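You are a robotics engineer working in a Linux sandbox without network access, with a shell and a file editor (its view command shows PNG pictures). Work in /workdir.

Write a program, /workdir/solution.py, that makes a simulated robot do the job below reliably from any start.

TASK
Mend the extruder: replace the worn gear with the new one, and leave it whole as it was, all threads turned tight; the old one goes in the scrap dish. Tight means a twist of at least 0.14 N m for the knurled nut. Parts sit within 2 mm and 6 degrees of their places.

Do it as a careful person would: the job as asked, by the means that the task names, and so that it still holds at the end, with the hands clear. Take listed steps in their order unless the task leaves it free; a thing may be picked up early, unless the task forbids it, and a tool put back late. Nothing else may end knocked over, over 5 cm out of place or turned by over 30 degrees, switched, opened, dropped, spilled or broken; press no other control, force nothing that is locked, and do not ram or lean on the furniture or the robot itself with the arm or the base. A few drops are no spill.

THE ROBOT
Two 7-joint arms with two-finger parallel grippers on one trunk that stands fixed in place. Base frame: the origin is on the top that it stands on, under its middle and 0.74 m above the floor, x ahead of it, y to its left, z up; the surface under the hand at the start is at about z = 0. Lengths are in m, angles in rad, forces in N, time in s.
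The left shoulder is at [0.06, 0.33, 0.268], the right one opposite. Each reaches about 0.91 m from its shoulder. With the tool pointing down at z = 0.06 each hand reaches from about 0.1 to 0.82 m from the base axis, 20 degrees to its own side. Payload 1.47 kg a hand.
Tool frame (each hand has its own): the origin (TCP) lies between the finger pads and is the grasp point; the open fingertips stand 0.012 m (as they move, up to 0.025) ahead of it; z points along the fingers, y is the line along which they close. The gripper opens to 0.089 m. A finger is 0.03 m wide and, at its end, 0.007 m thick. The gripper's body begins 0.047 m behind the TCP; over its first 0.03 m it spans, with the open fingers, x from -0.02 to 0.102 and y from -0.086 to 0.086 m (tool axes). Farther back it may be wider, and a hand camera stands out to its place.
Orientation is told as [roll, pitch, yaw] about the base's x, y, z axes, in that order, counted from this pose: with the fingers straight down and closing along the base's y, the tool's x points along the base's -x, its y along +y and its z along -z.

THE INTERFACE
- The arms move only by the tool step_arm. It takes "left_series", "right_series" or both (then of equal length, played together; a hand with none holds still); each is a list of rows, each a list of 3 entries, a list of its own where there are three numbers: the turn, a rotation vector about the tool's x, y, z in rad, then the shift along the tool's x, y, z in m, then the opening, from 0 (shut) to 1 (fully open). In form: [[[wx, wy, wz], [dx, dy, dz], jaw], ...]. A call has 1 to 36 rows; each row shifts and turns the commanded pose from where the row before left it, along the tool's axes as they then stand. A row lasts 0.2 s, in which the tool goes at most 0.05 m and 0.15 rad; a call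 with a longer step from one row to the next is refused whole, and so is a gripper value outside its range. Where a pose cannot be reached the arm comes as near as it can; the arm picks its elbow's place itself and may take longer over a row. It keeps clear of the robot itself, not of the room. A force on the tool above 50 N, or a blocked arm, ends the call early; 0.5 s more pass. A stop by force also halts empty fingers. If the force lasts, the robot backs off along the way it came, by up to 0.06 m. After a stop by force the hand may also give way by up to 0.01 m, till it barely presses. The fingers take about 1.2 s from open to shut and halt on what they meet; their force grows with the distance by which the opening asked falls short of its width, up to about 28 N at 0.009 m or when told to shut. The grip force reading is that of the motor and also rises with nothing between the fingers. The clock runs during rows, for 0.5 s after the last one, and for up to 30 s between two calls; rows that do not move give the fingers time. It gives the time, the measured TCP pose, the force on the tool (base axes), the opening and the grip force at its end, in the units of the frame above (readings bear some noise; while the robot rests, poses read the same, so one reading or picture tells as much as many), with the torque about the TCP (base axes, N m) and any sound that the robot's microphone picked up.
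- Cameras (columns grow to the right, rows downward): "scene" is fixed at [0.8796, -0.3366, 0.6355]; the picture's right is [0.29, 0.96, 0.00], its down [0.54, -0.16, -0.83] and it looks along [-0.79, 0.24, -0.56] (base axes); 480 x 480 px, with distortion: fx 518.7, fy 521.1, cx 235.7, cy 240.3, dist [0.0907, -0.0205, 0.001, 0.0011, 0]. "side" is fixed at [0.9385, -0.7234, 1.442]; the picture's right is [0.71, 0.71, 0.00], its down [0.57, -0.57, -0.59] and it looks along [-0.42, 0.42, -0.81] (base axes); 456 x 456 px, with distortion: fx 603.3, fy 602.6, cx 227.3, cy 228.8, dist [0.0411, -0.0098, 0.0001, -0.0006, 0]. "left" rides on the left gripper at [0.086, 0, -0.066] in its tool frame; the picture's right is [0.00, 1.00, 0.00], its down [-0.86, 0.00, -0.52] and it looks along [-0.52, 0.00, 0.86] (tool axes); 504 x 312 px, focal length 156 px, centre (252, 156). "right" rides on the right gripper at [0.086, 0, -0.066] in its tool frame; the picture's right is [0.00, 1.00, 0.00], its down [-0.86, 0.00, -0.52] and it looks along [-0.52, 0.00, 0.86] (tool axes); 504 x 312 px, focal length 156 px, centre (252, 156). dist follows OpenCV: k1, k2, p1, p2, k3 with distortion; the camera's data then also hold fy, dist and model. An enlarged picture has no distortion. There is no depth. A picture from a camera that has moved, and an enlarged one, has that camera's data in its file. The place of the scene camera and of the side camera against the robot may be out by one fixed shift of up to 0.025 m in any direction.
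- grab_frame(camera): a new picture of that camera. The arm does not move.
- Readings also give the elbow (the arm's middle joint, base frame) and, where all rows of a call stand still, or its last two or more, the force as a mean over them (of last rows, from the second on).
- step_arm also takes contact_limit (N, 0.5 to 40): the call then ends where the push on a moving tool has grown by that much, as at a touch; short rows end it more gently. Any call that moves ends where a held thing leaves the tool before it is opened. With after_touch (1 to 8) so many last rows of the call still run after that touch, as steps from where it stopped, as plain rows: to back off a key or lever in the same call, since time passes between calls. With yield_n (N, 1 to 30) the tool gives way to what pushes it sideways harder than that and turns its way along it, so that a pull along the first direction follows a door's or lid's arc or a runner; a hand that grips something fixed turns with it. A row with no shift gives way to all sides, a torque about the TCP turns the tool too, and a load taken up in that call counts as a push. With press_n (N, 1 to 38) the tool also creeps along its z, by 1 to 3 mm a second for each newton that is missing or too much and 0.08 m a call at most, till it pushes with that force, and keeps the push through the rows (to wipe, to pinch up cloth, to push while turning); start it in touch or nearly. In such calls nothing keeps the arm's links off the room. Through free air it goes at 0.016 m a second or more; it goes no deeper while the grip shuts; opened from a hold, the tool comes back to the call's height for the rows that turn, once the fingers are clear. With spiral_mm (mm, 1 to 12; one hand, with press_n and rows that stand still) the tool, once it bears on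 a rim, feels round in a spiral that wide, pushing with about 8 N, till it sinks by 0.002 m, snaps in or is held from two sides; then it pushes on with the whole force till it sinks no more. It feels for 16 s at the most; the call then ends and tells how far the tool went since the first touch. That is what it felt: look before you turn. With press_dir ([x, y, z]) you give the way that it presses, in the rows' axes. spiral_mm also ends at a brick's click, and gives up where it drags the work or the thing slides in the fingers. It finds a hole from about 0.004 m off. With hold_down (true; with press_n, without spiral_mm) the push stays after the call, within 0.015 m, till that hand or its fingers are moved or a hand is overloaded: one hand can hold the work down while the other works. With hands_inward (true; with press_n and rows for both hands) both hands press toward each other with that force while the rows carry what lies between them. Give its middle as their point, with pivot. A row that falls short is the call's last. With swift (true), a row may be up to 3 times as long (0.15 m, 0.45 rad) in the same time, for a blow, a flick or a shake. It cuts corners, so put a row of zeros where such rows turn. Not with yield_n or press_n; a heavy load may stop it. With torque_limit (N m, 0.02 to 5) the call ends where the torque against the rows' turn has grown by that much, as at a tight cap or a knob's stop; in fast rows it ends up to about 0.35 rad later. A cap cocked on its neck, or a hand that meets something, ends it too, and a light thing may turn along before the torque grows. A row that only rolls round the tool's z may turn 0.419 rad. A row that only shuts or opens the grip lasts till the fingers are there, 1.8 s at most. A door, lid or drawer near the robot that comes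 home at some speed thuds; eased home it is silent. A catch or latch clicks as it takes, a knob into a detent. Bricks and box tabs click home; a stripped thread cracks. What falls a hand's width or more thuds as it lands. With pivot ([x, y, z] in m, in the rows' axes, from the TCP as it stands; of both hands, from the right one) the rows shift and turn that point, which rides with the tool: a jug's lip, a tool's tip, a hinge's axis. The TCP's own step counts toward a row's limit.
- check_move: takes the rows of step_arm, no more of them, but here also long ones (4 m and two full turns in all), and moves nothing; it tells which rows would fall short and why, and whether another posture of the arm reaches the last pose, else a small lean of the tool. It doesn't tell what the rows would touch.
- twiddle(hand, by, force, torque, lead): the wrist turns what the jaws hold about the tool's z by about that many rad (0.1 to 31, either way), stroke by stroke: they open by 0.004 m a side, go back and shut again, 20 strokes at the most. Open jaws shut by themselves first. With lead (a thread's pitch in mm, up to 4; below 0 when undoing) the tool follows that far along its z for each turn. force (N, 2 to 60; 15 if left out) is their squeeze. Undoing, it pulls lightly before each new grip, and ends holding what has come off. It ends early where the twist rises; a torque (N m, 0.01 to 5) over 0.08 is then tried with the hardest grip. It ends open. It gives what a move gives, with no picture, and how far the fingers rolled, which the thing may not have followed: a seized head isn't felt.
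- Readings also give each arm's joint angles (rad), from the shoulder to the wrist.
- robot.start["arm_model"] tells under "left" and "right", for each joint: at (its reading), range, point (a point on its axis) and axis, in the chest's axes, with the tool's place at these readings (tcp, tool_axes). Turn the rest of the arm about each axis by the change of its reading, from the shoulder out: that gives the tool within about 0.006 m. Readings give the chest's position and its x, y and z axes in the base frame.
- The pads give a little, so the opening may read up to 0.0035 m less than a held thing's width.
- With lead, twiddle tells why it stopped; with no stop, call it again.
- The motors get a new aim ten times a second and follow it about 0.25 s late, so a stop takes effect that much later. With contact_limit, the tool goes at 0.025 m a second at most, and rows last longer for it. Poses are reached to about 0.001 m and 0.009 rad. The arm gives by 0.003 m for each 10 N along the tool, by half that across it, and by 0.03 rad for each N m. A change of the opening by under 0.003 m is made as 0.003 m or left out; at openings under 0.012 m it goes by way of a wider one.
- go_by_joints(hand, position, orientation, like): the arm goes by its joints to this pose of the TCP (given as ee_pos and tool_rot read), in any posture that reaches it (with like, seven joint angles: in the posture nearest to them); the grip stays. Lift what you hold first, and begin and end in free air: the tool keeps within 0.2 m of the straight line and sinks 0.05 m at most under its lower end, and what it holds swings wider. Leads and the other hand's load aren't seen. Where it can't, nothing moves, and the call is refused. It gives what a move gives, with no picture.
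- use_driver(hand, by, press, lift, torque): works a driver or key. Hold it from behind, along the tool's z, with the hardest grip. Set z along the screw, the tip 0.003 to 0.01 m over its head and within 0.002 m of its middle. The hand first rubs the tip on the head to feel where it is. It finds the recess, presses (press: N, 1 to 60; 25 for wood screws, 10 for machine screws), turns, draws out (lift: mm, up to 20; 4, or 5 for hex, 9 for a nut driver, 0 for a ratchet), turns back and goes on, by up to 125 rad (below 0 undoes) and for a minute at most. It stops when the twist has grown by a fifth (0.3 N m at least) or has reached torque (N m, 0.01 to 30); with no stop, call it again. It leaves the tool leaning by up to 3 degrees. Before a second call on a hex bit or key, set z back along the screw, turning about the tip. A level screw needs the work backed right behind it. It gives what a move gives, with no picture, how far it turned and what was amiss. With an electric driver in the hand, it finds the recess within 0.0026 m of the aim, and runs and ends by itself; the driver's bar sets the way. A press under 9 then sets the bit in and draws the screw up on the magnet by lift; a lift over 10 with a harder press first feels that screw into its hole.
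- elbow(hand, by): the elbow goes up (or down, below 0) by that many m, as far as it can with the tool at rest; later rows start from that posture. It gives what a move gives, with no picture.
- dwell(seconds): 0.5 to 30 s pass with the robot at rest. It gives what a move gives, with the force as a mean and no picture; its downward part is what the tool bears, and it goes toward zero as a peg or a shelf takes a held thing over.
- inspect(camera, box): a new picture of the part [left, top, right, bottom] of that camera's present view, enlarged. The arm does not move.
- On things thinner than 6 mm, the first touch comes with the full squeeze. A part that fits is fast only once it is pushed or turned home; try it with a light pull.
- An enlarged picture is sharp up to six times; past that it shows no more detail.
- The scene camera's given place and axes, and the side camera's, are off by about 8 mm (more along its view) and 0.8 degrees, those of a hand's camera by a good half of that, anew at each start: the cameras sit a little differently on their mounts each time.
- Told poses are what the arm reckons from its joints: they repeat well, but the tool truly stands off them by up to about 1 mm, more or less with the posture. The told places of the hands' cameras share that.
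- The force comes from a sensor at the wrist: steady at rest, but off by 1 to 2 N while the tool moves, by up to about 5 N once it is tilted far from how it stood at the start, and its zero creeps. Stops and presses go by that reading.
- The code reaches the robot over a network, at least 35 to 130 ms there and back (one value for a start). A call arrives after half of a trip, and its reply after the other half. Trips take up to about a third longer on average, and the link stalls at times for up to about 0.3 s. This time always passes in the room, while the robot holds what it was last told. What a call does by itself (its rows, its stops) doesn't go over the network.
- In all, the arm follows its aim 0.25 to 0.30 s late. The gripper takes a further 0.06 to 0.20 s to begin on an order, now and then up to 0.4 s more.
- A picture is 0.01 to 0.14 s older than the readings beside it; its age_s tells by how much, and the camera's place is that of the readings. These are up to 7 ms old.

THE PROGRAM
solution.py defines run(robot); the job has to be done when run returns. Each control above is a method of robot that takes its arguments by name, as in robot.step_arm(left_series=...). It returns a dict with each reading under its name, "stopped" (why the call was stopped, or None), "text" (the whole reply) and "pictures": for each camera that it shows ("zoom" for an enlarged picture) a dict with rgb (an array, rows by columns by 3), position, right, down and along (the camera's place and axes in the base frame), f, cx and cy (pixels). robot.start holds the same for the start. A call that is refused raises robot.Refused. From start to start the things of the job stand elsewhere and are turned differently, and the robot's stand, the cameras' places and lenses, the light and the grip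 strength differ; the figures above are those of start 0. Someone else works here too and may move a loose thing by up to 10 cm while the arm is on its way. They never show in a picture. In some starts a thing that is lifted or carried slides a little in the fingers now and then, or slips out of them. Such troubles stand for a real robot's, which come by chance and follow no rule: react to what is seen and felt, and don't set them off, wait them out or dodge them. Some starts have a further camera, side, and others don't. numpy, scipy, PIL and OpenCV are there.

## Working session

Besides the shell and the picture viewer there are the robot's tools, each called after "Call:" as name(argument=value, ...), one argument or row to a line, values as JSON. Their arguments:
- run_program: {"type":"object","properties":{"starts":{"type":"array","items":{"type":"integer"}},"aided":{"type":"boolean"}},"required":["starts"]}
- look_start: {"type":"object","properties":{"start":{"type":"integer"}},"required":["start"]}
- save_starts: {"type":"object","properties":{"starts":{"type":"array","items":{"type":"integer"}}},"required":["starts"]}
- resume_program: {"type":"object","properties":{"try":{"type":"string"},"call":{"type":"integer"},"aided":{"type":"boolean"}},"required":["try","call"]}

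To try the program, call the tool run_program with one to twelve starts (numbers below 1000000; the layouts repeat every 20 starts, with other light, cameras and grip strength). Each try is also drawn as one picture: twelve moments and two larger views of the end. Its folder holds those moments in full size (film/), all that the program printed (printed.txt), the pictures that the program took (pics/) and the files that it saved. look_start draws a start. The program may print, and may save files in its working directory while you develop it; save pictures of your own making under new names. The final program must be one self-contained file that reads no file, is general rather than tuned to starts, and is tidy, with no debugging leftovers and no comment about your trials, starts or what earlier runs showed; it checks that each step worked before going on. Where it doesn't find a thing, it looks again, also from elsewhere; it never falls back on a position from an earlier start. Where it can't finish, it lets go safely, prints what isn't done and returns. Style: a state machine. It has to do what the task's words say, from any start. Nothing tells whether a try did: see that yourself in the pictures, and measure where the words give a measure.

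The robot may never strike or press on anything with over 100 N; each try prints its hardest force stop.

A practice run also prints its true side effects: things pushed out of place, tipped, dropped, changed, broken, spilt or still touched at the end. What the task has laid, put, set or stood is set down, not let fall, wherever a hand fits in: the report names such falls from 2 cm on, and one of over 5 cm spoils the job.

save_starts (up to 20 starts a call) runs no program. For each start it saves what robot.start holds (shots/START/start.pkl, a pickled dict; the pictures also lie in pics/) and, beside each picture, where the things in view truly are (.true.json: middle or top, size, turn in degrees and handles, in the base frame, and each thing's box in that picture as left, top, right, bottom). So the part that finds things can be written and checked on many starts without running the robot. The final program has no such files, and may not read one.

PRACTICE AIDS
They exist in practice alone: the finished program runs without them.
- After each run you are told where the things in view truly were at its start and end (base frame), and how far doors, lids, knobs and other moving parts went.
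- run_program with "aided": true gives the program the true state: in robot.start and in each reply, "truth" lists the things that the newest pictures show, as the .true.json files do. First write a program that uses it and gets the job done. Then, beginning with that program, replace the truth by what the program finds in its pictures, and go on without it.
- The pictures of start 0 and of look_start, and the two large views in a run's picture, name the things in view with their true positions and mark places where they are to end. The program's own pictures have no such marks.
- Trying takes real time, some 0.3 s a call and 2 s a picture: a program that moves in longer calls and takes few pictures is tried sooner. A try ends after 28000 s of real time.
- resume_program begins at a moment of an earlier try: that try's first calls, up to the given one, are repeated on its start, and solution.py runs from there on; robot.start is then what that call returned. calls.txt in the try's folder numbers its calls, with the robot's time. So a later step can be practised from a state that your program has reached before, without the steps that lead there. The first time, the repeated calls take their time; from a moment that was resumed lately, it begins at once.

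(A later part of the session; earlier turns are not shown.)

```bash
cd /workdir && ls dev src && wc -l src/*.py && cat dev/build.sh && cat dev/log.py && cat dev/x_res.py
```

```text
dev:
base.py
build.sh
cal0.pkl
dbg.py
e1.py
e10.py
e11.py
e2.py
e3.py
e4.py
e5.py
e6.py
e7.py
e8.py
e9.py
kin.py
lg
lib.py
log.py
m.png
m2.png
mont.py
scenes.png
src_before_flip
sum.py
t1.py
t10.py
t11.py
t12.py
t2.py
t3.py
t4.py
t5.py
t6.py
t7.py
t8.py
t9.py
truth.py
vis.py
x_a.py
x_d.py
x_el.py
x_res.py
x_tw.py

src:
a_head.py
b_shapes.py
c_vision.py
d_hand.py
e_find.py
f_cell.py
g_job.py
   76 src/a_head.py
  127 src/b_shapes.py
  153 src/c_vision.py
  164 src/d_hand.py
  140 src/e_find.py
  457 src/f_cell.py
  390 src/g_job.py
 1507 total
#!/bin/sh
# build.sh [final]
cd /workdir
if [ "$1" = final ]; then cat src/[a-g]_*.py > solution.py; else cat src/[a-g]_*.py dev/log.py $1 > solution.py; fi
python3 -c "import ast;ast.parse(open('solution.py').read())" && wc -l solution.py


# ======================= development logging (not part of the final program)
import pickle, time, functools, traceback, os
np.set_printoptions(precision=4,suppress=True,linewidth=200)
_LOG=open('log.txt','w'); _S={'t':0,'n':0,'ex':1,'job':None,'fmax':0}
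os.makedirs('v',exist_ok=True)
def ps(T): return f"{np.round(place(T)*1000,2)} yaw {np.degrees(heading(T)):.1f} tilt {np.round(np.degrees(T[:2,2]),1)}"
def log(*a): print(f"{_S['t']:7.1f}",*a,file=_LOG,flush=True)
def _wrap(cls,name,after=None,before=None):
    f=getattr(cls,name) if isinstance(cls,type) else cls[name]
    @functools.wraps(f)
    def g(*a,**k):
        if before: before(*a,**k)
        r=f(*a,**k)
        if after: after(r,*a,**k)
        return r
    if isinstance(cls,type): setattr(cls,name,g)
    else: cls[name]=g
def _read(r,h,reply):
    _S['t']=reply['clock']; e=reply[h.side+'_elbow']; _S['ex']=min(_S['ex'],e[0]); h.q=np.array(reply[h.side+'_joint angles']); h.text=reply['text']
    extra=[l for l in reply['text'].split('\n') if l and not l.startswith(('left','right','chest','clock','stopped'))]
    log('     .',h.side[0],np.round(place(h.tool)*1000,1),f'y{heading(h.tool):.2f} wr{h.wrist:.2f} q3 {h.q[2]:.2f} ex{e[0]:.2f} F',h.force,'Tz',h.torque[2],'w',h.width,(h.stopped or '').split('; the commanded')[0].replace('the force on the tool changed by as much as was asked','FORCE')[:130],str(extra)[:200] if extra else '')
_wrap(Hand,'read',_read)
def _look(v,h,*a):
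    _S['n']+=1; v.n=_S['n']; _S['v']=v
    cv2.imwrite(f"v/{v.n:04d}.png",v.rgb[:,:,::-1].astype(np.uint8))
    pickle.dump(dict(f=v.f,cx=v.centre[0]+.5,cy=v.centre[1]+.5,position=place(v.told),right=v.told[:3,0],down=v.told[:3,1],along=v.told[:3,2],mount=h.mount),open(f"v/{v.n:04d}.pkl",'wb'))
_wrap(Hand,'look',_look)
def _kn(k): return 'NUT' if k is NUT else 'GEAR' if k is GEAR else 'COVER' if k is COVER else 'FRAME'
_wrap(Bench,'accept',lambda r,b,t,v,f: log('   accept',t.name,f'v{v.n}',r,f'q{f.quality:.2f}',ps(f.pose)))
_wrap(Bench,'measure_grip',lambda r,b: log('   grip',b.held.name,f"v{_S['n']}",r,f"q{_S['q']:.2f}",ps(FLIP@b.grip),'| at',np.round(place(b.hand.tool@b.grip)*1000,2)))
def _pd(r,v,k,*a,**kw): _S['q']=r.quality
_wrap(globals(),'pin_down',_pd)
_wrap(globals(),'detect',lambda r,v,k,*a,**kw: log('   detect',_kn(k),f'v{v.n}',f'q{r.quality:.2f}',ps(r.pose)))
_wrap(globals(),'calibrate',lambda r,V,F: log('   calibrated',np.round(place(r[0])*1000,2),turn_of(r[0]),ps(r[1]),f'misfit {r[2]:.2f}'))
_wrap(globals(),'patch',lambda r,v,c,*a: log('   patch',c,f"v{getattr(v,'n',0)}",f'q{r.quality:.2f}',ps(r.pose) if r.pose is not None else ''))
_wrap(Bench,'free_spot',lambda r,b,t: log('   spot',t.name,r))
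_wrap(Bench,'map_table',lambda r,b: cv2.imwrite(f"room{_S['n']}.png",np.clip(b.room[1]*2500+60*(b.room[1]>0),0,255).astype(np.uint8)))
_wrap(Bench,'aim',None,lambda b,at,yaw: log('  AIM',np.round(at*1000,2)))
_wrap(Bench,'thread_on',lambda r,b,seat,*a,**k: log('  caught at',round(b.height_over(seat)*1000,2)),lambda b,seat,*a,**k: log('  THREAD_ON',np.round(seat*1000,2)))
_wrap(Bench,'push_home',lambda r,b,seat,*a,**k: log('  home at',round(b.height_over(seat)*1000,2)))
_wrap(Bench,'hunt',None,lambda b,t,near: log('  HUNT',t.name,near))
_wrap(Hand,'free_turn',lambda r,h,w: abs(r-(w-h.wrist))>.01 and log('   LIMITED',w,r))
_wrap(Hand,'unwind',lambda r,h: r and log('   UNWOUND',h.joints))
_wrap(Job,'takes_thread',lambda r,j: log('   takes',r),lambda j: log('   touch at',round(j.bench.height_over(j.nut_seat(j.stud))*1000,2)))
_wrap(Job,'find_stud',lambda r,j: log('   stud',np.round(r*1000,2),'by cover',np.round(j.nut_seat(j.stud)*1000,2)))
def _scr(r,j):
    v=_S['v']; inside=apply(j.bench.dish,grid((X,0.03,2*MM),(Y,0.03,2*MM))); r_,g,b=sample(v.rgb,v.project(inside)[None])[0].T
    log('   scrapped',r,f'v{v.n}',round(np.mean((r_>g)&(r_>1.4*b)),3))
_wrap(Job,'is_scrapped',_scr)
def _before(j,action):
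    log('STATE',action.__name__,j.stud,'min elbow x',_S['ex'])
    hs=j.hands; rb=j.robot
    try:
        j.robot=None
        for h in hs: h.robot=None
        pickle.dump((j,action.__name__),open(f"state_{_S['t']:07.1f}_{action.__name__}.pkl",'wb'))
    finally:
        j.robot=rb
        for h in hs: h.robot=rb
_attempt=Job.attempt
def _attempt2(j,action):
    log('STATE',action.__name__,j.stud,'min elbow x',_S['ex'])
    @functools.wraps(action)
    def a():
        try: return action()
        except Exception as e: log('TROUBLE',action.__name__,repr(e)); raise
    return _attempt(j,a)
Job.attempt=_attempt2

def restore(robot, side, mount, cover, yaw, dish, board):
    j=Job(robot); j.hand=j.hands[side=='right']; h=j.hand
    h.mount=pose(np.array(mount[0])*MM,R=rotvec(mount[1]))
    T=pose(np.array(cover)*MM,np.radians(yaw))
    j.bench=b=Bench(h,T,pose(board),pose(dish[:3],np.radians(dish[3]))); b.cover.pose=T; b.table=T[2,3]-FRAME.height
    for s,n in enumerate(b.nuts): n.pose=pose(j.nut_seat(s))
    j.gauged=True
    return j,b,h
def r29(robot):
    return restore(robot,'right',([-2.3,2.53,-6.28],[-0.0035,0.0033,-0.0018]),[343.3,-124,83.01],105,(0.302,0.133,0.025,97),(0.393,0.165,0))
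```

```bash
cd /workdir && cat src/a_head.py src/b_shapes.py src/c_vision.py
```

```text
"""Mend the extruder: nuts and cover off, worn gear to the scrap dish, new gear in, cover on, nuts tight.

One hand does the work. Its camera is first calibrated on the cover. Parts are found by fitting
models of their edges to enlarged pictures, on the table as well as between the fingers.
Lengths are in metres; a pose is a 4 x 4 matrix; a part's origin is the middle of its top face.
"""
from collections import Counter, namedtuple
from contextlib import suppress
from enum import Enum

import cv2
import numpy as np
from scipy import ndimage
from scipy.spatial import KDTree
from scipy.spatial.transform import Rotation

MM = 0.001
TURN = 2 * np.pi
X, Y, UP = np.eye(3)
ZERO = np.zeros(3)


# ---------------------------------------------------------------- poses

def rotvec(v):
    return cv2.Rodrigues(np.asarray(v, float))[0]


def turn_of(R):
    return Rotation.from_matrix(R[:3, :3]).as_rotvec()


def pose(at=(0, 0, 0), yaw=0.0, R=None):
    T = np.eye(4)
    T[:3, :3] = rotvec(UP * yaw) if R is None else R
    T[:3, 3] = at
    return T


def apply(T, points):
    return np.asarray(points) @ T[:3, :3].T + T[:3, 3]


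def place(T):
    return T[:3, 3].copy()


def heading(T):
    return np.arctan2(-T[0, 1], T[1, 1])


def tilt(T):
    return np.arccos(np.clip(T[2, 2], -1, 1))


def length(v):
    return np.linalg.norm(v, axis=-1)


def unit(v):
    return v / (length(v)[..., None] + 1e-12)


def flat(v):
    return np.asarray(v) * (1, 1, 0)


def radial(angle):
    return np.stack([np.cos(angle), np.sin(angle), np.zeros_like(angle)], -1)


def wrap(angle, period=TURN):
    return (angle + period / 2) % period - period / 2


inverse = np.linalg.inv


# ---------------------------------------------------------------- the parts' edges
# An edge model takes the camera's place in the part's frame and gives points with their tangents.

STUD_X, STUD_TOP, STUD_RADIUS = 37 * MM, 5 * MM, 2.5 * MM
PIN_X, PIN_TOP = 6 * MM, -11.7 * MM
COVER_HALF = np.array([46, 23]) * MM
COVER_HEIGHT = 8 * MM
NUT_HEIGHT, GEAR_HEIGHT = 13 * MM, 17 * MM
GEAR_SEAT = np.array([PIN_X, 0, -9 * MM])


def join(*edges):
    return tuple(np.concatenate(column) for column in zip(*edges))


def ring(centre, radius, count, phase=0.0):
    out = radial((np.arange(count) + phase) * TURN / count)
    return centre + radius * out, np.cross(UP, out)


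def line(a, b, step):
    a, b = np.asarray(a, float), np.asarray(b, float)
    count = max(2, round(length(b - a) / step))
    return a + np.outer((np.arange(count) + 0.5) / count, b - a), np.tile(unit(b - a), (count, 1))


def box(half, z, step, corner=1.5 * MM):
    hx, hy = half
    sides = [((hx, corner - hy, z), (hx, hy - corner, z)), ((hx - corner, hy, z), (corner - hx, hy, z))]
    return join(*(line(np.multiply(a, s), np.multiply(b, s), step)
                  for a, b in sides for s in ((1, 1, 1), (-1, -1, 1))))


def teeth(count, root, tip, stations):
    """Both flanks of every tooth; root and tip are (radius, half width)."""
    out = radial(np.arange(count) * TURN / count)
    side = np.cross(UP, out)
    return join(*((out * (root[0] + s * (tip[0] - root[0])) + sign * side * (root[1] + s * (tip[1] - root[1])),
                   unit(out * (tip[0] - root[0]) + sign * side * (tip[1] - root[1])))
                  for s in stations for sign in (1, -1)))


def rod(a, b, radius, eye, step):
    """The two outlines of a cylinder as seen from the eye."""
    a, b = np.asarray(a, float), np.asarray(b, float)
    side = radius * unit(np.cross(b - a, eye - (a + b) / 2))
    return join(line(a + side, b + side, step), line(a - side, b - side, step))


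def facing(edges, eye, least=0.5):
    """The points of a round outline on the side toward the eye."""
    keep = unit(flat(edges[0])) @ unit(eye) > least * length(flat(unit(eye))) + 0.1
    return edges[0][keep], edges[1][keep]


def lowered(edges, depth):
    return edges[0] - depth * UP, edges[1]


def cover_edges(eye):
    points, along = top = box(COVER_HALF, 0, 2 * MM)
    near = ((eye - points) * np.cross(along, UP)).sum(1) > 0.01
    windows = [ring(X * x, 9 * MM, 24) for x in (-13 * MM, 13 * MM)]
    return join(top, lowered((points[near], along[near]), COVER_HEIGHT), *windows)


class Wheel:
    """A toothed disc with a hub under it; root and tip are a tooth's (radius, half width)."""

    def __init__(self, count, root, tip, thickness, hub, height, bore):
        self.count, self.thickness, self.hub, self.height, self.bore = count, thickness, hub, height, bore
        self.radius = (root[0] + tip[0]) / 2
        self.rim = self.flanks = teeth(count, root, tip, (0.35, 0.65))
        if tip[1]:
            lands = [ring(0, root[0] + 0.16 * MM, count, 0.5), ring(0, tip[0] - 0.25 * MM, count)]
            self.rim, self.flanks = join(self.flanks, *lands), (np.zeros((0, 3)),) * 2
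        self.ridges = join(ring(0, root[0], count, 0.5), ring(0, tip[0], count))
        self.turns = np.arange(5) * TURN / count / 5
        self.hull = np.concatenate([ring(0, tip[0], 24)[0], ring(-UP * thickness, tip[0], 24)[0],
                                    ring(-UP * height, hub, 24)[0]])

    def rough(self, eye):
        circle = ring(0, self.radius, 44)
        return self.seen_from(eye, circle, circle, 20)

    def edges(self, eye):
        return self.seen_from(eye, self.rim, self.flanks, 40)

    def seen_from(self, eye, rim, far_rim, count):
        rise, down = unit(eye + UP * self.thickness / 2)[2], -UP * self.thickness
        bore, collar = ring(0, self.bore, count), ring(-UP * self.height, self.hub, count)
        if rise > 0.45:
            return join(rim, lowered(facing(far_rim, eye), self.thickness), bore)
        if rise < -0.45:
            return join(lowered(rim, self.thickness), facing(far_rim, eye), lowered(bore, self.height), collar)
        near = facing(rim, eye, 0)
        parts = [near, lowered(near, self.thickness), rod(ZERO, down, self.radius, eye, 1.5 * MM),
                 *(line(p, p + down, 3 * MM) for p in facing(self.ridges, eye, 0.3)[0])]
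        if rise < 0.2:
            parts += [facing(collar, eye, 0), rod(down, -UP * self.height, self.hub, eye, MM)]
        if abs(rise) > 0.2:
            parts += [lowered(bore, self.height * (rise < 0)),
                      lowered(facing(rim, eye * (-1, -1, 1), 0), self.thickness * (rise < 0))]
        return join(*parts)


NUT_SHAPE = Wheel(24, (10.37 * MM, 1.3 * MM), (11.07 * MM, 0), 10 * MM, 6.5 * MM, NUT_HEIGHT, 2.75 * MM)
GEAR_SHAPE = Wheel(34, (15.77 * MM, 1.25 * MM), (18.2 * MM, 0.25 * MM), 9 * MM, 7.8 * MM, GEAR_HEIGHT, 2.6 * MM)


def stud_edges(eye, at=ZERO, foot=0.5 * MM):
    """A stud that stands at that point of the cover's top, from the height foot upward."""
    return join(rod(at + foot * UP, at + (STUD_TOP - 0.8 * MM) * UP, STUD_RADIUS, eye, 0.5 * MM),
                ring(at + STUD_TOP * UP, 1.7 * MM, 12))


def frame_edges(eye):
    """The opened extruder. Its origin is where the middle of the cover's top belongs."""
    tubes = [rod((a * MM, 8.5 * MM, -23 * MM), (b * MM, 8.5 * MM, -23 * MM), 2 * MM, eye, 2 * MM)
             for a, b in ((-52, -7), (19, 52))]
    studs = [stud_edges(eye, X * x, -7 * MM) for x in (-STUD_X, STUD_X)]
    return join(*studs, *tubes,
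                ring(np.array([6, 13.5, -19.7]) * MM, 5.5 * MM, 24),
                ring(np.array([PIN_X, 0, PIN_TOP]), 1.7 * MM, 16),
                box((45 * MM, 22.5 * MM), -26.5 * MM, 4 * MM))


# ---------------------------------------------------------------- fitting edges to pictures

def sample(image, uv, how=cv2.INTER_LINEAR):
    uv = uv.astype(np.float32)
    return cv2.remap(image, uv[..., 0], uv[..., 1], how)


class View:
    """A picture with its camera; mount is the correction of the camera's told pose."""

    def __init__(self, picture, mount=np.eye(4)):
        self.rgb = picture['rgb'].astype(np.float32)
        self.tone = np.sqrt(self.rgb + 10) / 12
        self.size = np.array(self.rgb.shape[1::-1])
        self.f = picture['f']
        self.centre = np.array([picture['cx'], picture['cy']]) - 0.5
        u, _, v = np.linalg.svd(np.stack([picture['right'], picture['down'], picture['along']], 1))
        self.told = pose(picture['position'], R=u @ v)
        self.flows = {}
        self.correct(mount)

    def correct(self, mount):
        camera = self.told @ mount
        self.axes, self.eye = camera[:3, :3], place(camera)

    def project(self, points):
        q = (points - self.eye) @ self.axes
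        return self.centre + self.f * q[..., :2] / np.maximum(q[..., 2:], MM)

    def ray(self, uv):
        q = (np.asarray(uv) - self.centre) / self.f
        return np.concatenate([q, np.ones_like(q[..., :1])], -1) @ self.axes.T

    def onto(self, uv, z):
        ray = self.ray(uv)
        return self.eye + ray * (z - self.eye[2]) / np.minimum(ray[..., 2:], -1e-3)

    def scale(self, point):
        """Pixels to the metre at that point."""
        return self.f / max((point - self.eye) @ self.axes[:, 2], MM)

    def flow(self, blur):
        """The direction of the edges as a double-angle vector, near length 1 on a clear edge."""
        blur = round(blur * 2) / 2
        if blur not in self.flows:
            smooth = cv2.GaussianBlur(self.tone, (0, 0), blur)
            gx, gy = (cv2.Sobel(smooth, -1, *order, scale=1 / 8) for order in ((1, 0), (0, 1)))
            xx, yy, xy = (gx * gx).sum(2), (gy * gy).sum(2), (gx * gy).sum(2)
            self.flows[blur] = np.dstack([xx - yy, 2 * xy]) / (xx + yy + (0.02 / blur) ** 2)[..., None]
        return self.flows[blur]

    def outline(self, model, T):
        """The model's points in the room, their pixels and their normals in the picture."""
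        points, along = model(apply(inverse(T), self.eye))
        points, along = apply(T, points), along @ T[:3, :3].T
        uv = self.project(points)
        return points, uv, unit((self.project(points + 0.1 * MM * along) - uv)[:, ::-1] * (1, -1))

    def match(self, model, T, reach):
        """Looks across each of the model's edges, reach pixels either way, for an edge that runs alike."""
        points, uv, normal = self.outline(model, T)
        steps = np.arange(-reach - 2.5, reach + 2.6, 0.5)
        profile = sample(self.tone, uv[:, None] + steps[:, None] * normal[:, None], cv2.INTER_CUBIC)
        slope = length(ndimage.gaussian_filter1d(profile, 1.2, axis=1, order=1, mode='nearest'))[:, 4:-4]
        steps = steps[5:-5]
        peaks = slope[:, 1:-1] * (slope[:, 1:-1] >= np.maximum(slope[:, :-2], slope[:, 2:]))
        k, i = (peaks * np.exp(-0.5 * (steps / reach) ** 2)).argmax(1), np.arange(len(uv))
        a, b, c = slope[i, k], slope[i, k + 1], slope[i, k + 2]
        found = uv + normal * (steps[k] + 0.25 * (a - c) / np.minimum(a - 2 * b + c, -1e-6))[:, None]
        alike = (sample(self.flow(1), found[None])[0] * doubled(normal)).sum(1) > 0.1
        ok = (peaks[i, k] > 0.006) & alike & ((uv > 3) & (uv < self.size - 4)).all(1)
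        return Match(self, apply(inverse(T), points[ok]), found[ok], normal[ok], len(uv))


class Match(namedtuple('Match', 'view points found normal sought')):
    def misfit(self, T):
        """The misfit in pixels, its slope with a shift of each point, and the points in the room."""
        view, points = self.view, apply(T, self.points)
        uv = view.project(points)
        inward = -(self.normal * (uv - view.centre)).sum(1) / view.f
        depth = (points - view.eye) @ view.axes[:, 2]
        slope = np.c_[self.normal, inward] @ view.axes.T * (view.f / depth)[:, None]
        return ((uv - self.found) * self.normal).sum(1), slope, points


Fit = namedtuple('Fit', 'quality pose')


def doubled(normal):
    return np.stack([normal[:, 0] ** 2 - normal[:, 1] ** 2, 2 * normal[:, 0] * normal[:, 1]], 1)


def nudged(T, step):
    """Shifts a pose and turns it about its own origin."""
    return pose(place(T) + step[:3], R=rotvec(step[3:]) @ T[:3, :3])


def solve(slopes, misfit, tolerance, stiffness=0.0, strain=0.0):
    """One robust least-squares step, held back by springs of that stiffness."""
    weighted = slopes.T / (1 + (misfit / tolerance) ** 2)
    springs = np.eye(slopes.shape[1]) * stiffness
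    return -np.linalg.solve(weighted @ slopes + springs, weighted @ misfit + stiffness * strain)


def quality(views, model, T):
    """The share of the model's edges that the pictures show just there."""
    matches = [view.match(model, T, 1.5) for view in views]
    return sum((abs(m.misfit(T)[0]) < 0.8).sum() for m in matches) / sum(m.sought for m in matches)


def refine(views, model, T, play, axes=np.eye(3), reaches=(4, 2.5, 1.5)):
    """Fits a pose to the edges near it; play says how far it may shift along and turn about the axes."""
    basis = np.kron(np.eye(2), axes) * play
    moved = np.zeros(6)
    for reach in reaches:
        matches = [view.match(model, T, reach) for view in views]
        for _ in range(3):
            misfit, slope, points = join(*(m.misfit(T) for m in matches))
            slopes = np.c_[slope, np.cross(points - place(T), slope)] @ basis
            step = solve(slopes, misfit, reach / 3, 2.0, moved)
            T, moved = nudged(T, basis @ step), moved + step
    return Fit(quality(views, model, T), T)


def search(views, model, guesses, shifts, step, keep=3):
    """Tries every guess at every shift; gives the best poses that differ."""
    flows = [view.flow(max(1, 0.5 * step * view.scale(place(guesses[0])))) for view in views]
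    found = []
    for T in guesses:
        score = np.zeros(len(shifts))
        for view, flow in zip(views, flows):
            points, _, normal = view.outline(model, T)
            score += (sample(flow, view.project(points + shifts[:, None])) * doubled(normal)).sum(2).mean(1)
        for _ in range(keep):
            top = score.argmax()
            found.append(Fit(score[top] / len(views), pose(shifts[top]) @ T))
            score[length(shifts - shifts[top]) < 3 * step] = -np.inf
    return sorted(found, key=lambda fit: -fit.quality)[:keep]


def grid(*spans):
    """All sums of steps along (direction, half range, step)."""
    shifts = np.zeros((1, 3))
    for direction, half, step in spans:
        count = round(half / step)
        shifts = (shifts[:, None] + np.outer(np.arange(-count, count + 1) * step, direction)).reshape(-1, 3)
    return shifts


def best(fits):
    return max(fits, key=lambda fit: fit.quality)
```

```bash
cd /workdir && cat src/d_hand.py src/e_find.py
```

```text
# ---------------------------------------------------------------- the hand

FLIP = pose(R=np.diag([-1.0, 1.0, -1.0]))
CAMERA = pose((0.0863, 0, -0.0655), R=rotvec(Y * -0.5443) @ rotvec(UP * TURN / 4))
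FULL_OPENING, FINGER_REACH = 0.0887, 0.024
WRIST_LIMIT = 2.45


class Trouble(Exception):
    """A step has not worked; the text says what was seen or felt."""


class Lost(Exception):
    """A thing has been looked for everywhere in vain."""


def pointing_down(at, yaw, pitch=0.0):
    return pose(at, R=rotvec(UP * yaw) @ rotvec(Y * pitch)) @ FLIP


def raised(T, by):
    return pose(UP * by) @ T


def steps_through(poses):
    steps = [inverse(a) @ b for a, b in zip(poses, poses[1:])]
    return [(turn_of(step), place(step)) for step in steps]


class Hand:
    def __init__(self, robot, side):
        self.robot, self.side = robot, side
        self.sign = 1 if side == 'left' else -1
        self.shoulder = np.array([0.06, 0.33 * self.sign, 0.268])
        self.mount = np.eye(4)
        self.read(robot.start)
        self.lens = self.look()
        self.opening = min(self.width, FULL_OPENING)

    def read(self, reply):
        def reading(name):
            return np.array(reply[f'{self.side}_{name}'], float)
        self.tool = pose(reading('ee_pos'), R=Rotation.from_euler('xyz', reading('tool_rot')).as_matrix()) @ FLIP
        self.force, self.torque = reading('contact_force'), reading('wrist_torque')
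        self.width = float(reading('grip_width'))
        self.joints = reading('joint angles')
        self.wrist = self.joints[6] * self.sign
        self.stopped = reply.get('stopped')
        return reply

    def series(self, steps):
        jaw = self.opening / FULL_OPENING
        return {f'{self.side}_series': [[list(map(float, turn)), list(map(float, shift)), jaw] for turn, shift in steps]}

    def play(self, steps, **options):
        """Plays (turn, shift) steps and tells whether all ran. Only a call with a limit may end early."""
        for first in range(0, len(steps), 36):
            self.read(self.robot.step_arm(**self.series(steps[first:first + 36]), **options))
            if self.stopped and not options:
                raise Trouble(self.stopped)
            if self.stopped:
                return False
        return True

    def follow(self, poses, **options):
        return self.play(steps_through(poses), **options)

    def move(self, goal, step=0.04, **options):
        """Goes straight to a pose that is near in its turn."""
        shift, turn = place(goal) - place(self.tool), turn_of(goal @ inverse(self.tool))
        count = int(max(length(shift) / step, length(turn) / 0.14)) + 1
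        return self.follow([nudged(self.tool, np.r_[shift, turn] * i / count) for i in range(count + 1)], **options)

    def rise(self, by, step=0.04, **options):
        return self.move(raised(self.tool, by), step, **options)

    def bearing(self, at):
        return np.arctan2(at[..., 1] - self.shoulder[1], at[..., 0] - self.shoulder[0])

    def wrist_for(self, at, yaw):
        """About how the wrist stands when the hand is at that place with that yaw."""
        return wrap(yaw - self.bearing(at) - np.pi)

    def yaw_for(self, at, wrist):
        return self.bearing(at) + np.pi + wrist

    def travel(self, goal):
        """Goes to a pose in an arc about the shoulder, turning the way round that the wrist allows."""
        def polar(T, wrist):
            at = place(T)
            lean = turn_of(inverse(pointing_down(ZERO, self.yaw_for(at, wrist))) @ T)
            return np.r_[self.bearing(at), length(flat(at - self.shoulder)), at[2], wrist, lean]

        def tool(bearing, reach, z, wrist, *lean):
            at = flat(self.shoulder) + reach * radial(bearing) + UP * z
            return pointing_down(at, self.yaw_for(at, wrist)) @ pose(R=rotvec(lean))
        now = self.wrist + wrap(self.wrist_for(place(self.tool), heading(self.tool)) - self.wrist)
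        a, b = polar(self.tool, now), polar(goal, self.wrist_for(place(goal), heading(goal)))
        bearing, reach, z, wrist, *lean = b - a
        far, turn = length([bearing * max(a[1], b[1]), reach, z]), abs(bearing + wrist) + length(lean)
        self.follow([tool(*way) for way in np.linspace(a, b, int(max(far / 0.04, turn / 0.14)) + 2)])

    def spin(self, by, lead=0.0, step=0.41, **options):
        """Rolls about the tool's axis, anticlockwise from above, and rises by lead with each turn."""
        count = int(abs(by) / step) + 1
        return self.play([(-UP * by / count, -UP * lead * by / count / TURN)] * count, **options)

    def could_play(self, steps):
        return 'fall short' not in self.robot.check_move(**self.series(steps))['text']

    def free_turn(self, wrist):
        """The roll toward that angle of the wrist, as far as the rest of the robot leaves room for it."""
        for by in (wrist - self.wrist) * np.linspace(1, 0.15, 7):
            if self.could_play([(-UP * (by + 0.15 * np.sign(by)) / 6, ZERO)] * 6):
                return by
        return 0.0

    def unwind(self):
        """Takes the arm back to its usual posture, high over the table, if its shoulder has wound up."""
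        if abs(self.joints[2]) < 1.4:
            return False
        self.rise(0.28 - self.tool[2, 3])
        usual = self.joints * (1, 0, 0, 1, 0, 1, 1) + np.eye(7)[0] * self.joints[2]
        orientation = Rotation.from_matrix((self.tool @ FLIP)[:3, :3]).as_euler('xyz')
        with suppress(self.robot.Refused):
            self.read(self.robot.go_by_joints(hand=self.side, position=place(self.tool).tolist(),
                                              orientation=orientation.tolist(), like=usual.tolist()))
        return True

    def grip(self, opening):
        self.opening = opening
        self.play([(ZERO, ZERO)])

    def look(self, points=None):
        """A picture, enlarged on the points if there are any. The camera's place also tells the tool's."""
        if points is None:
            picture = self.robot.grab_frame(camera=self.side)['pictures'][self.side]
        else:
            seen = apply(inverse(self.tool @ CAMERA @ self.mount), points)
            size = self.lens.size
            uv = size / 2 + self.lens.f * seen[:, :2] / np.maximum(seen[:, 2:], MM)
            half = np.clip((np.ptp(uv, axis=0) / size).max(), 1 / 6, 1) * size / 2
            middle = np.clip((uv.min(0) + uv.max(0)) / 2, half, size - half)
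            window = [int(round(x)) for x in np.r_[middle - half, middle + half]]
            picture = self.robot.inspect(camera=self.side, box=window)['pictures']['zoom']
        view = View(picture, self.mount)
        self.tool = view.told @ inverse(CAMERA)
        return view

    def ease_to(self, goal):
        """A small move that always ends from the same side, so that the joints' play repeats."""
        self.follow([self.tool, pose(np.array([1.5, 1.5, 2]) * MM) @ goal, goal])

    def twiddle(self, **options):
        self.read(self.robot.twiddle(hand=self.side, **options))
        self.opening = self.width
        return self.stopped or ''


def around(T, half, below=0.0, above=0.0):
    """The corners of a box round a part."""
    return apply(T, [(x, y, z) for x in (-half[0], half[0]) for y in (-half[1], half[1]) for z in (-below, above)])


# ---------------------------------------------------------------- finding parts in pictures

Kind = namedtuple('Kind', 'edges rough turns step half height width above opening wheel')
NUT = Kind(NUT_SHAPE.edges, NUT_SHAPE.rough, NUT_SHAPE.turns, 0.5 * MM, np.array([11, 11]) * MM,
           NUT_HEIGHT, width=22 * MM, above=15 * MM, opening=34 * MM, wheel=NUT_SHAPE)
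GEAR = Kind(GEAR_SHAPE.edges, GEAR_SHAPE.rough, GEAR_SHAPE.turns, 0.5 * MM, np.array([18, 18]) * MM,
            GEAR_HEIGHT, width=34.3 * MM, above=18 * MM, opening=46 * MM, wheel=GEAR_SHAPE)
COVER = Kind(cover_edges, cover_edges, np.arange(-3, 4) * 0.03, MM, COVER_HALF,
             COVER_HEIGHT, width=46 * MM, above=17 * MM, opening=60 * MM, wheel=None)
FRAME = Kind(frame_edges, frame_edges, np.arange(-3, 4) * 0.03, MM, np.array([53, 23]) * MM,
             83.7 * MM, width=None, above=None, opening=None, wheel=None)

SEEN, CLEARLY_SEEN = 0.58, 0.75
FREE = np.array([5 * MM] * 3 + [0.2] * 3)
STANDING = np.array([5 * MM, 5 * MM, 0, 0, 0, 0.2])
DISH_SIZE, DISH_RIM = 75 * MM, 25 * MM
LEANING = np.radians(38)


def middle(kind, T):
    """The middle of a nut's or gear's disc, or of another part's top."""
    return apply(T, -UP * kind.wheel.thickness / 2) if kind.wheel else place(T)


def bottom(kind, T):
    return apply(T, kind.wheel.hull)[:, 2].min() if kind.wheel else T[2, 3] - kind.height


def standing(kind, T, at):
    """The pose shifted so that the part rests on that point."""
    return pose(at - flat(middle(kind, T)) - UP * bottom(kind, T)) @ T


def rests(kind, at, on_side=False):
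    """The ways in which a part can lie at that point of a surface."""
    if kind.wheel:
        turns = [ZERO, X * np.pi, *ring(0, LEANING, 12)[0][:12 * (kind is GEAR)],
                 *ring(0, np.pi / 2, 24)[0][:24 * on_side]]
    else:
        turns = np.outer(np.arange(0, TURN if kind is FRAME else np.pi, 0.15), UP)
    return [standing(kind, pose(R=rotvec(turn)), at) for turn in turns]


def has_fallen(T):
    return tilt(T) > LEANING + 0.2


def pin_down(view, kind, guess, span=2 * MM, depth=4 * MM, leans=(ZERO,), play=FREE):
    """The part's exact pose, from a guess that is good to within span."""
    guesses = [nudged(guess, np.r_[0, 0, 0, lean]) @ pose(yaw=turn) for lean in leans for turn in kind.turns]
    shifts = grid((view.axes[:, 0], span, kind.step), (view.axes[:, 1], span, kind.step),
                  (unit(place(guess) - view.eye), depth, 4 * kind.step))
    if not play[2]:
        shifts = grid((X, span, kind.step), (Y, span, kind.step))
    return best(refine([view], kind.edges, fit.pose, play, reaches=(3, 2, 1.5))
                for fit in search([view], kind.edges, guesses, shifts, kind.step))


def detect(view, kind, guesses, span, depth=4 * MM):
    """The part's exact pose, from rough guesses at how and where it lies, the likeliest first."""
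    step = 1.5 * MM
    shifts = grid((X, span, step), (Y, span, step))
    rough = search([view], kind.rough, guesses, shifts, step)
    plain = search([view], kind.rough, guesses[:1], shifts, step, keep=2) if len(guesses) > 1 else []
    fit = best(pin_down(view, kind, guess.pose, depth=depth) for guess in rough + plain)
    if fit.quality < CLEARLY_SEEN:
        leans = grid((X, 0.12, 0.12), (Y, 0.12, 0.12))
        fit = best([fit] + [pin_down(view, kind, guess.pose, 1.5 * MM, depth, leans) for guess in rough[:2]])
    return fit


def either_way_up(view, kind, fit):
    """The better of a nut's or gear's fit and the one with its hub on the disc's other face."""
    other = pin_down(view, kind, fit.pose @ pose(-UP * kind.wheel.thickness, R=rotvec(X * np.pi)), MM, 0)
    return other if other.quality > fit.quality + 0.02 else fit


def lumps(view, near, radius):
    """The places round a point where edges crowd within that radius and hardly any lie about it."""
    step = 2 * MM
    cells = (grid((X, 0.1, step), (Y, 0.1, step)) + near).reshape(101, 101, 3)
    out = length(cells[20:-20, 20:-20] - near) / radius
    inner, outer = out < 1.1, (out > 1.5) & (out < 2.1)
    busy = length(sample(view.flow(1), view.project(cells)))
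    score = cv2.filter2D(busy, -1, inner / inner.sum() - 1.5 * outer / outer.sum())
    peaks = (score == ndimage.maximum_filter(score, 15)) & (score > 0.33)
    return cells[peaks][np.argsort(-score[peaks])]


def colour_masks(view):
    """Where the picture is the cover's red, the dish's green and the board's blue."""
    rgb = cv2.GaussianBlur(view.rgb, (0, 0), 0.8) + 8
    greyish = rgb[(rgb.max(2) < 1.35 * rgb.min(2)) & (rgb.min(2) > 50) & (rgb.max(2) < 250)]
    cast = np.median(greyish / greyish.mean(1, keepdims=True), axis=0) if len(greyish) else 1
    r, g, b = np.moveaxis(rgb / cast, 2, 0)
    return {'red': (r > 1.6 * g) & (g - b < 0.2 * (r - g)),
            'green': (g > 1.18 * r) & (g > 1.18 * b),
            'blue': (b > 1.25 * r) & (b > 1.08 * g)}


def patch(view, colour, z, size):
    """The patch of that colour, at height z, that is most like a rectangle of that size."""
    fits = [Fit(0, None)]
    mask = colour_masks(view)[colour].astype(np.uint8)
    for contour in cv2.findContours(mask, cv2.RETR_EXTERNAL, cv2.CHAIN_APPROX_NONE)[0]:
        if len(contour) < 12:
            continue
        centre, sides, angle = cv2.minAreaRect(view.onto(contour[:, 0], z)[:, :2].astype(np.float32))
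        ratios = (np.sort(sides)[::-1] + MM) / size
        if np.hypot(*centre) < 0.75 and centre[0] > 0.05:
            yaw = np.radians(angle + 90 * (sides[1] > sides[0]))
            fits.append(Fit(np.minimum(ratios, 1 / ratios).prod(), pose((*centre, z), yaw)))
    return best(fits)


def is_warm(view, kind, T):
    """Whether the part's top is red or tan rather than white or grey."""
    points = apply(T, ring(-UP * 3 * MM, 0.75 * kind.half[1], 24)[0])
    r, _, b = np.median(sample(view.rgb, view.project(points)[None])[0], axis=0)
    return r > 1.4 * b


def calibrate(views, fits):
    """The camera's mount and the cover's pose that explain all views, with the misfit left in pixels."""
    mount, T = np.eye(4), fits[0].pose
    matches = [view.match(cover_edges, fit.pose, 1.5) for view, fit in zip(views, fits)]
    for tolerance in (100, 100, 10, 2, 1, 1):
        rows = []
        for m in matches:
            m.view.correct(mount)
            misfit, slope, points = m.misfit(T)
            axes, eye = m.view.axes, m.view.eye
            rows.append((np.c_[slope, np.cross(points - place(T), slope),
                               -slope @ axes, -np.cross(points - eye, slope) @ axes], misfit))
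        slopes, misfit = join(*rows)
        step = solve(slopes, misfit, tolerance, 1.0)
        T, mount = nudged(T, step[:6]), mount @ nudged(np.eye(4), step[6:])
    return mount, T, max(np.median(abs(misfit)) for _, misfit in rows)
```

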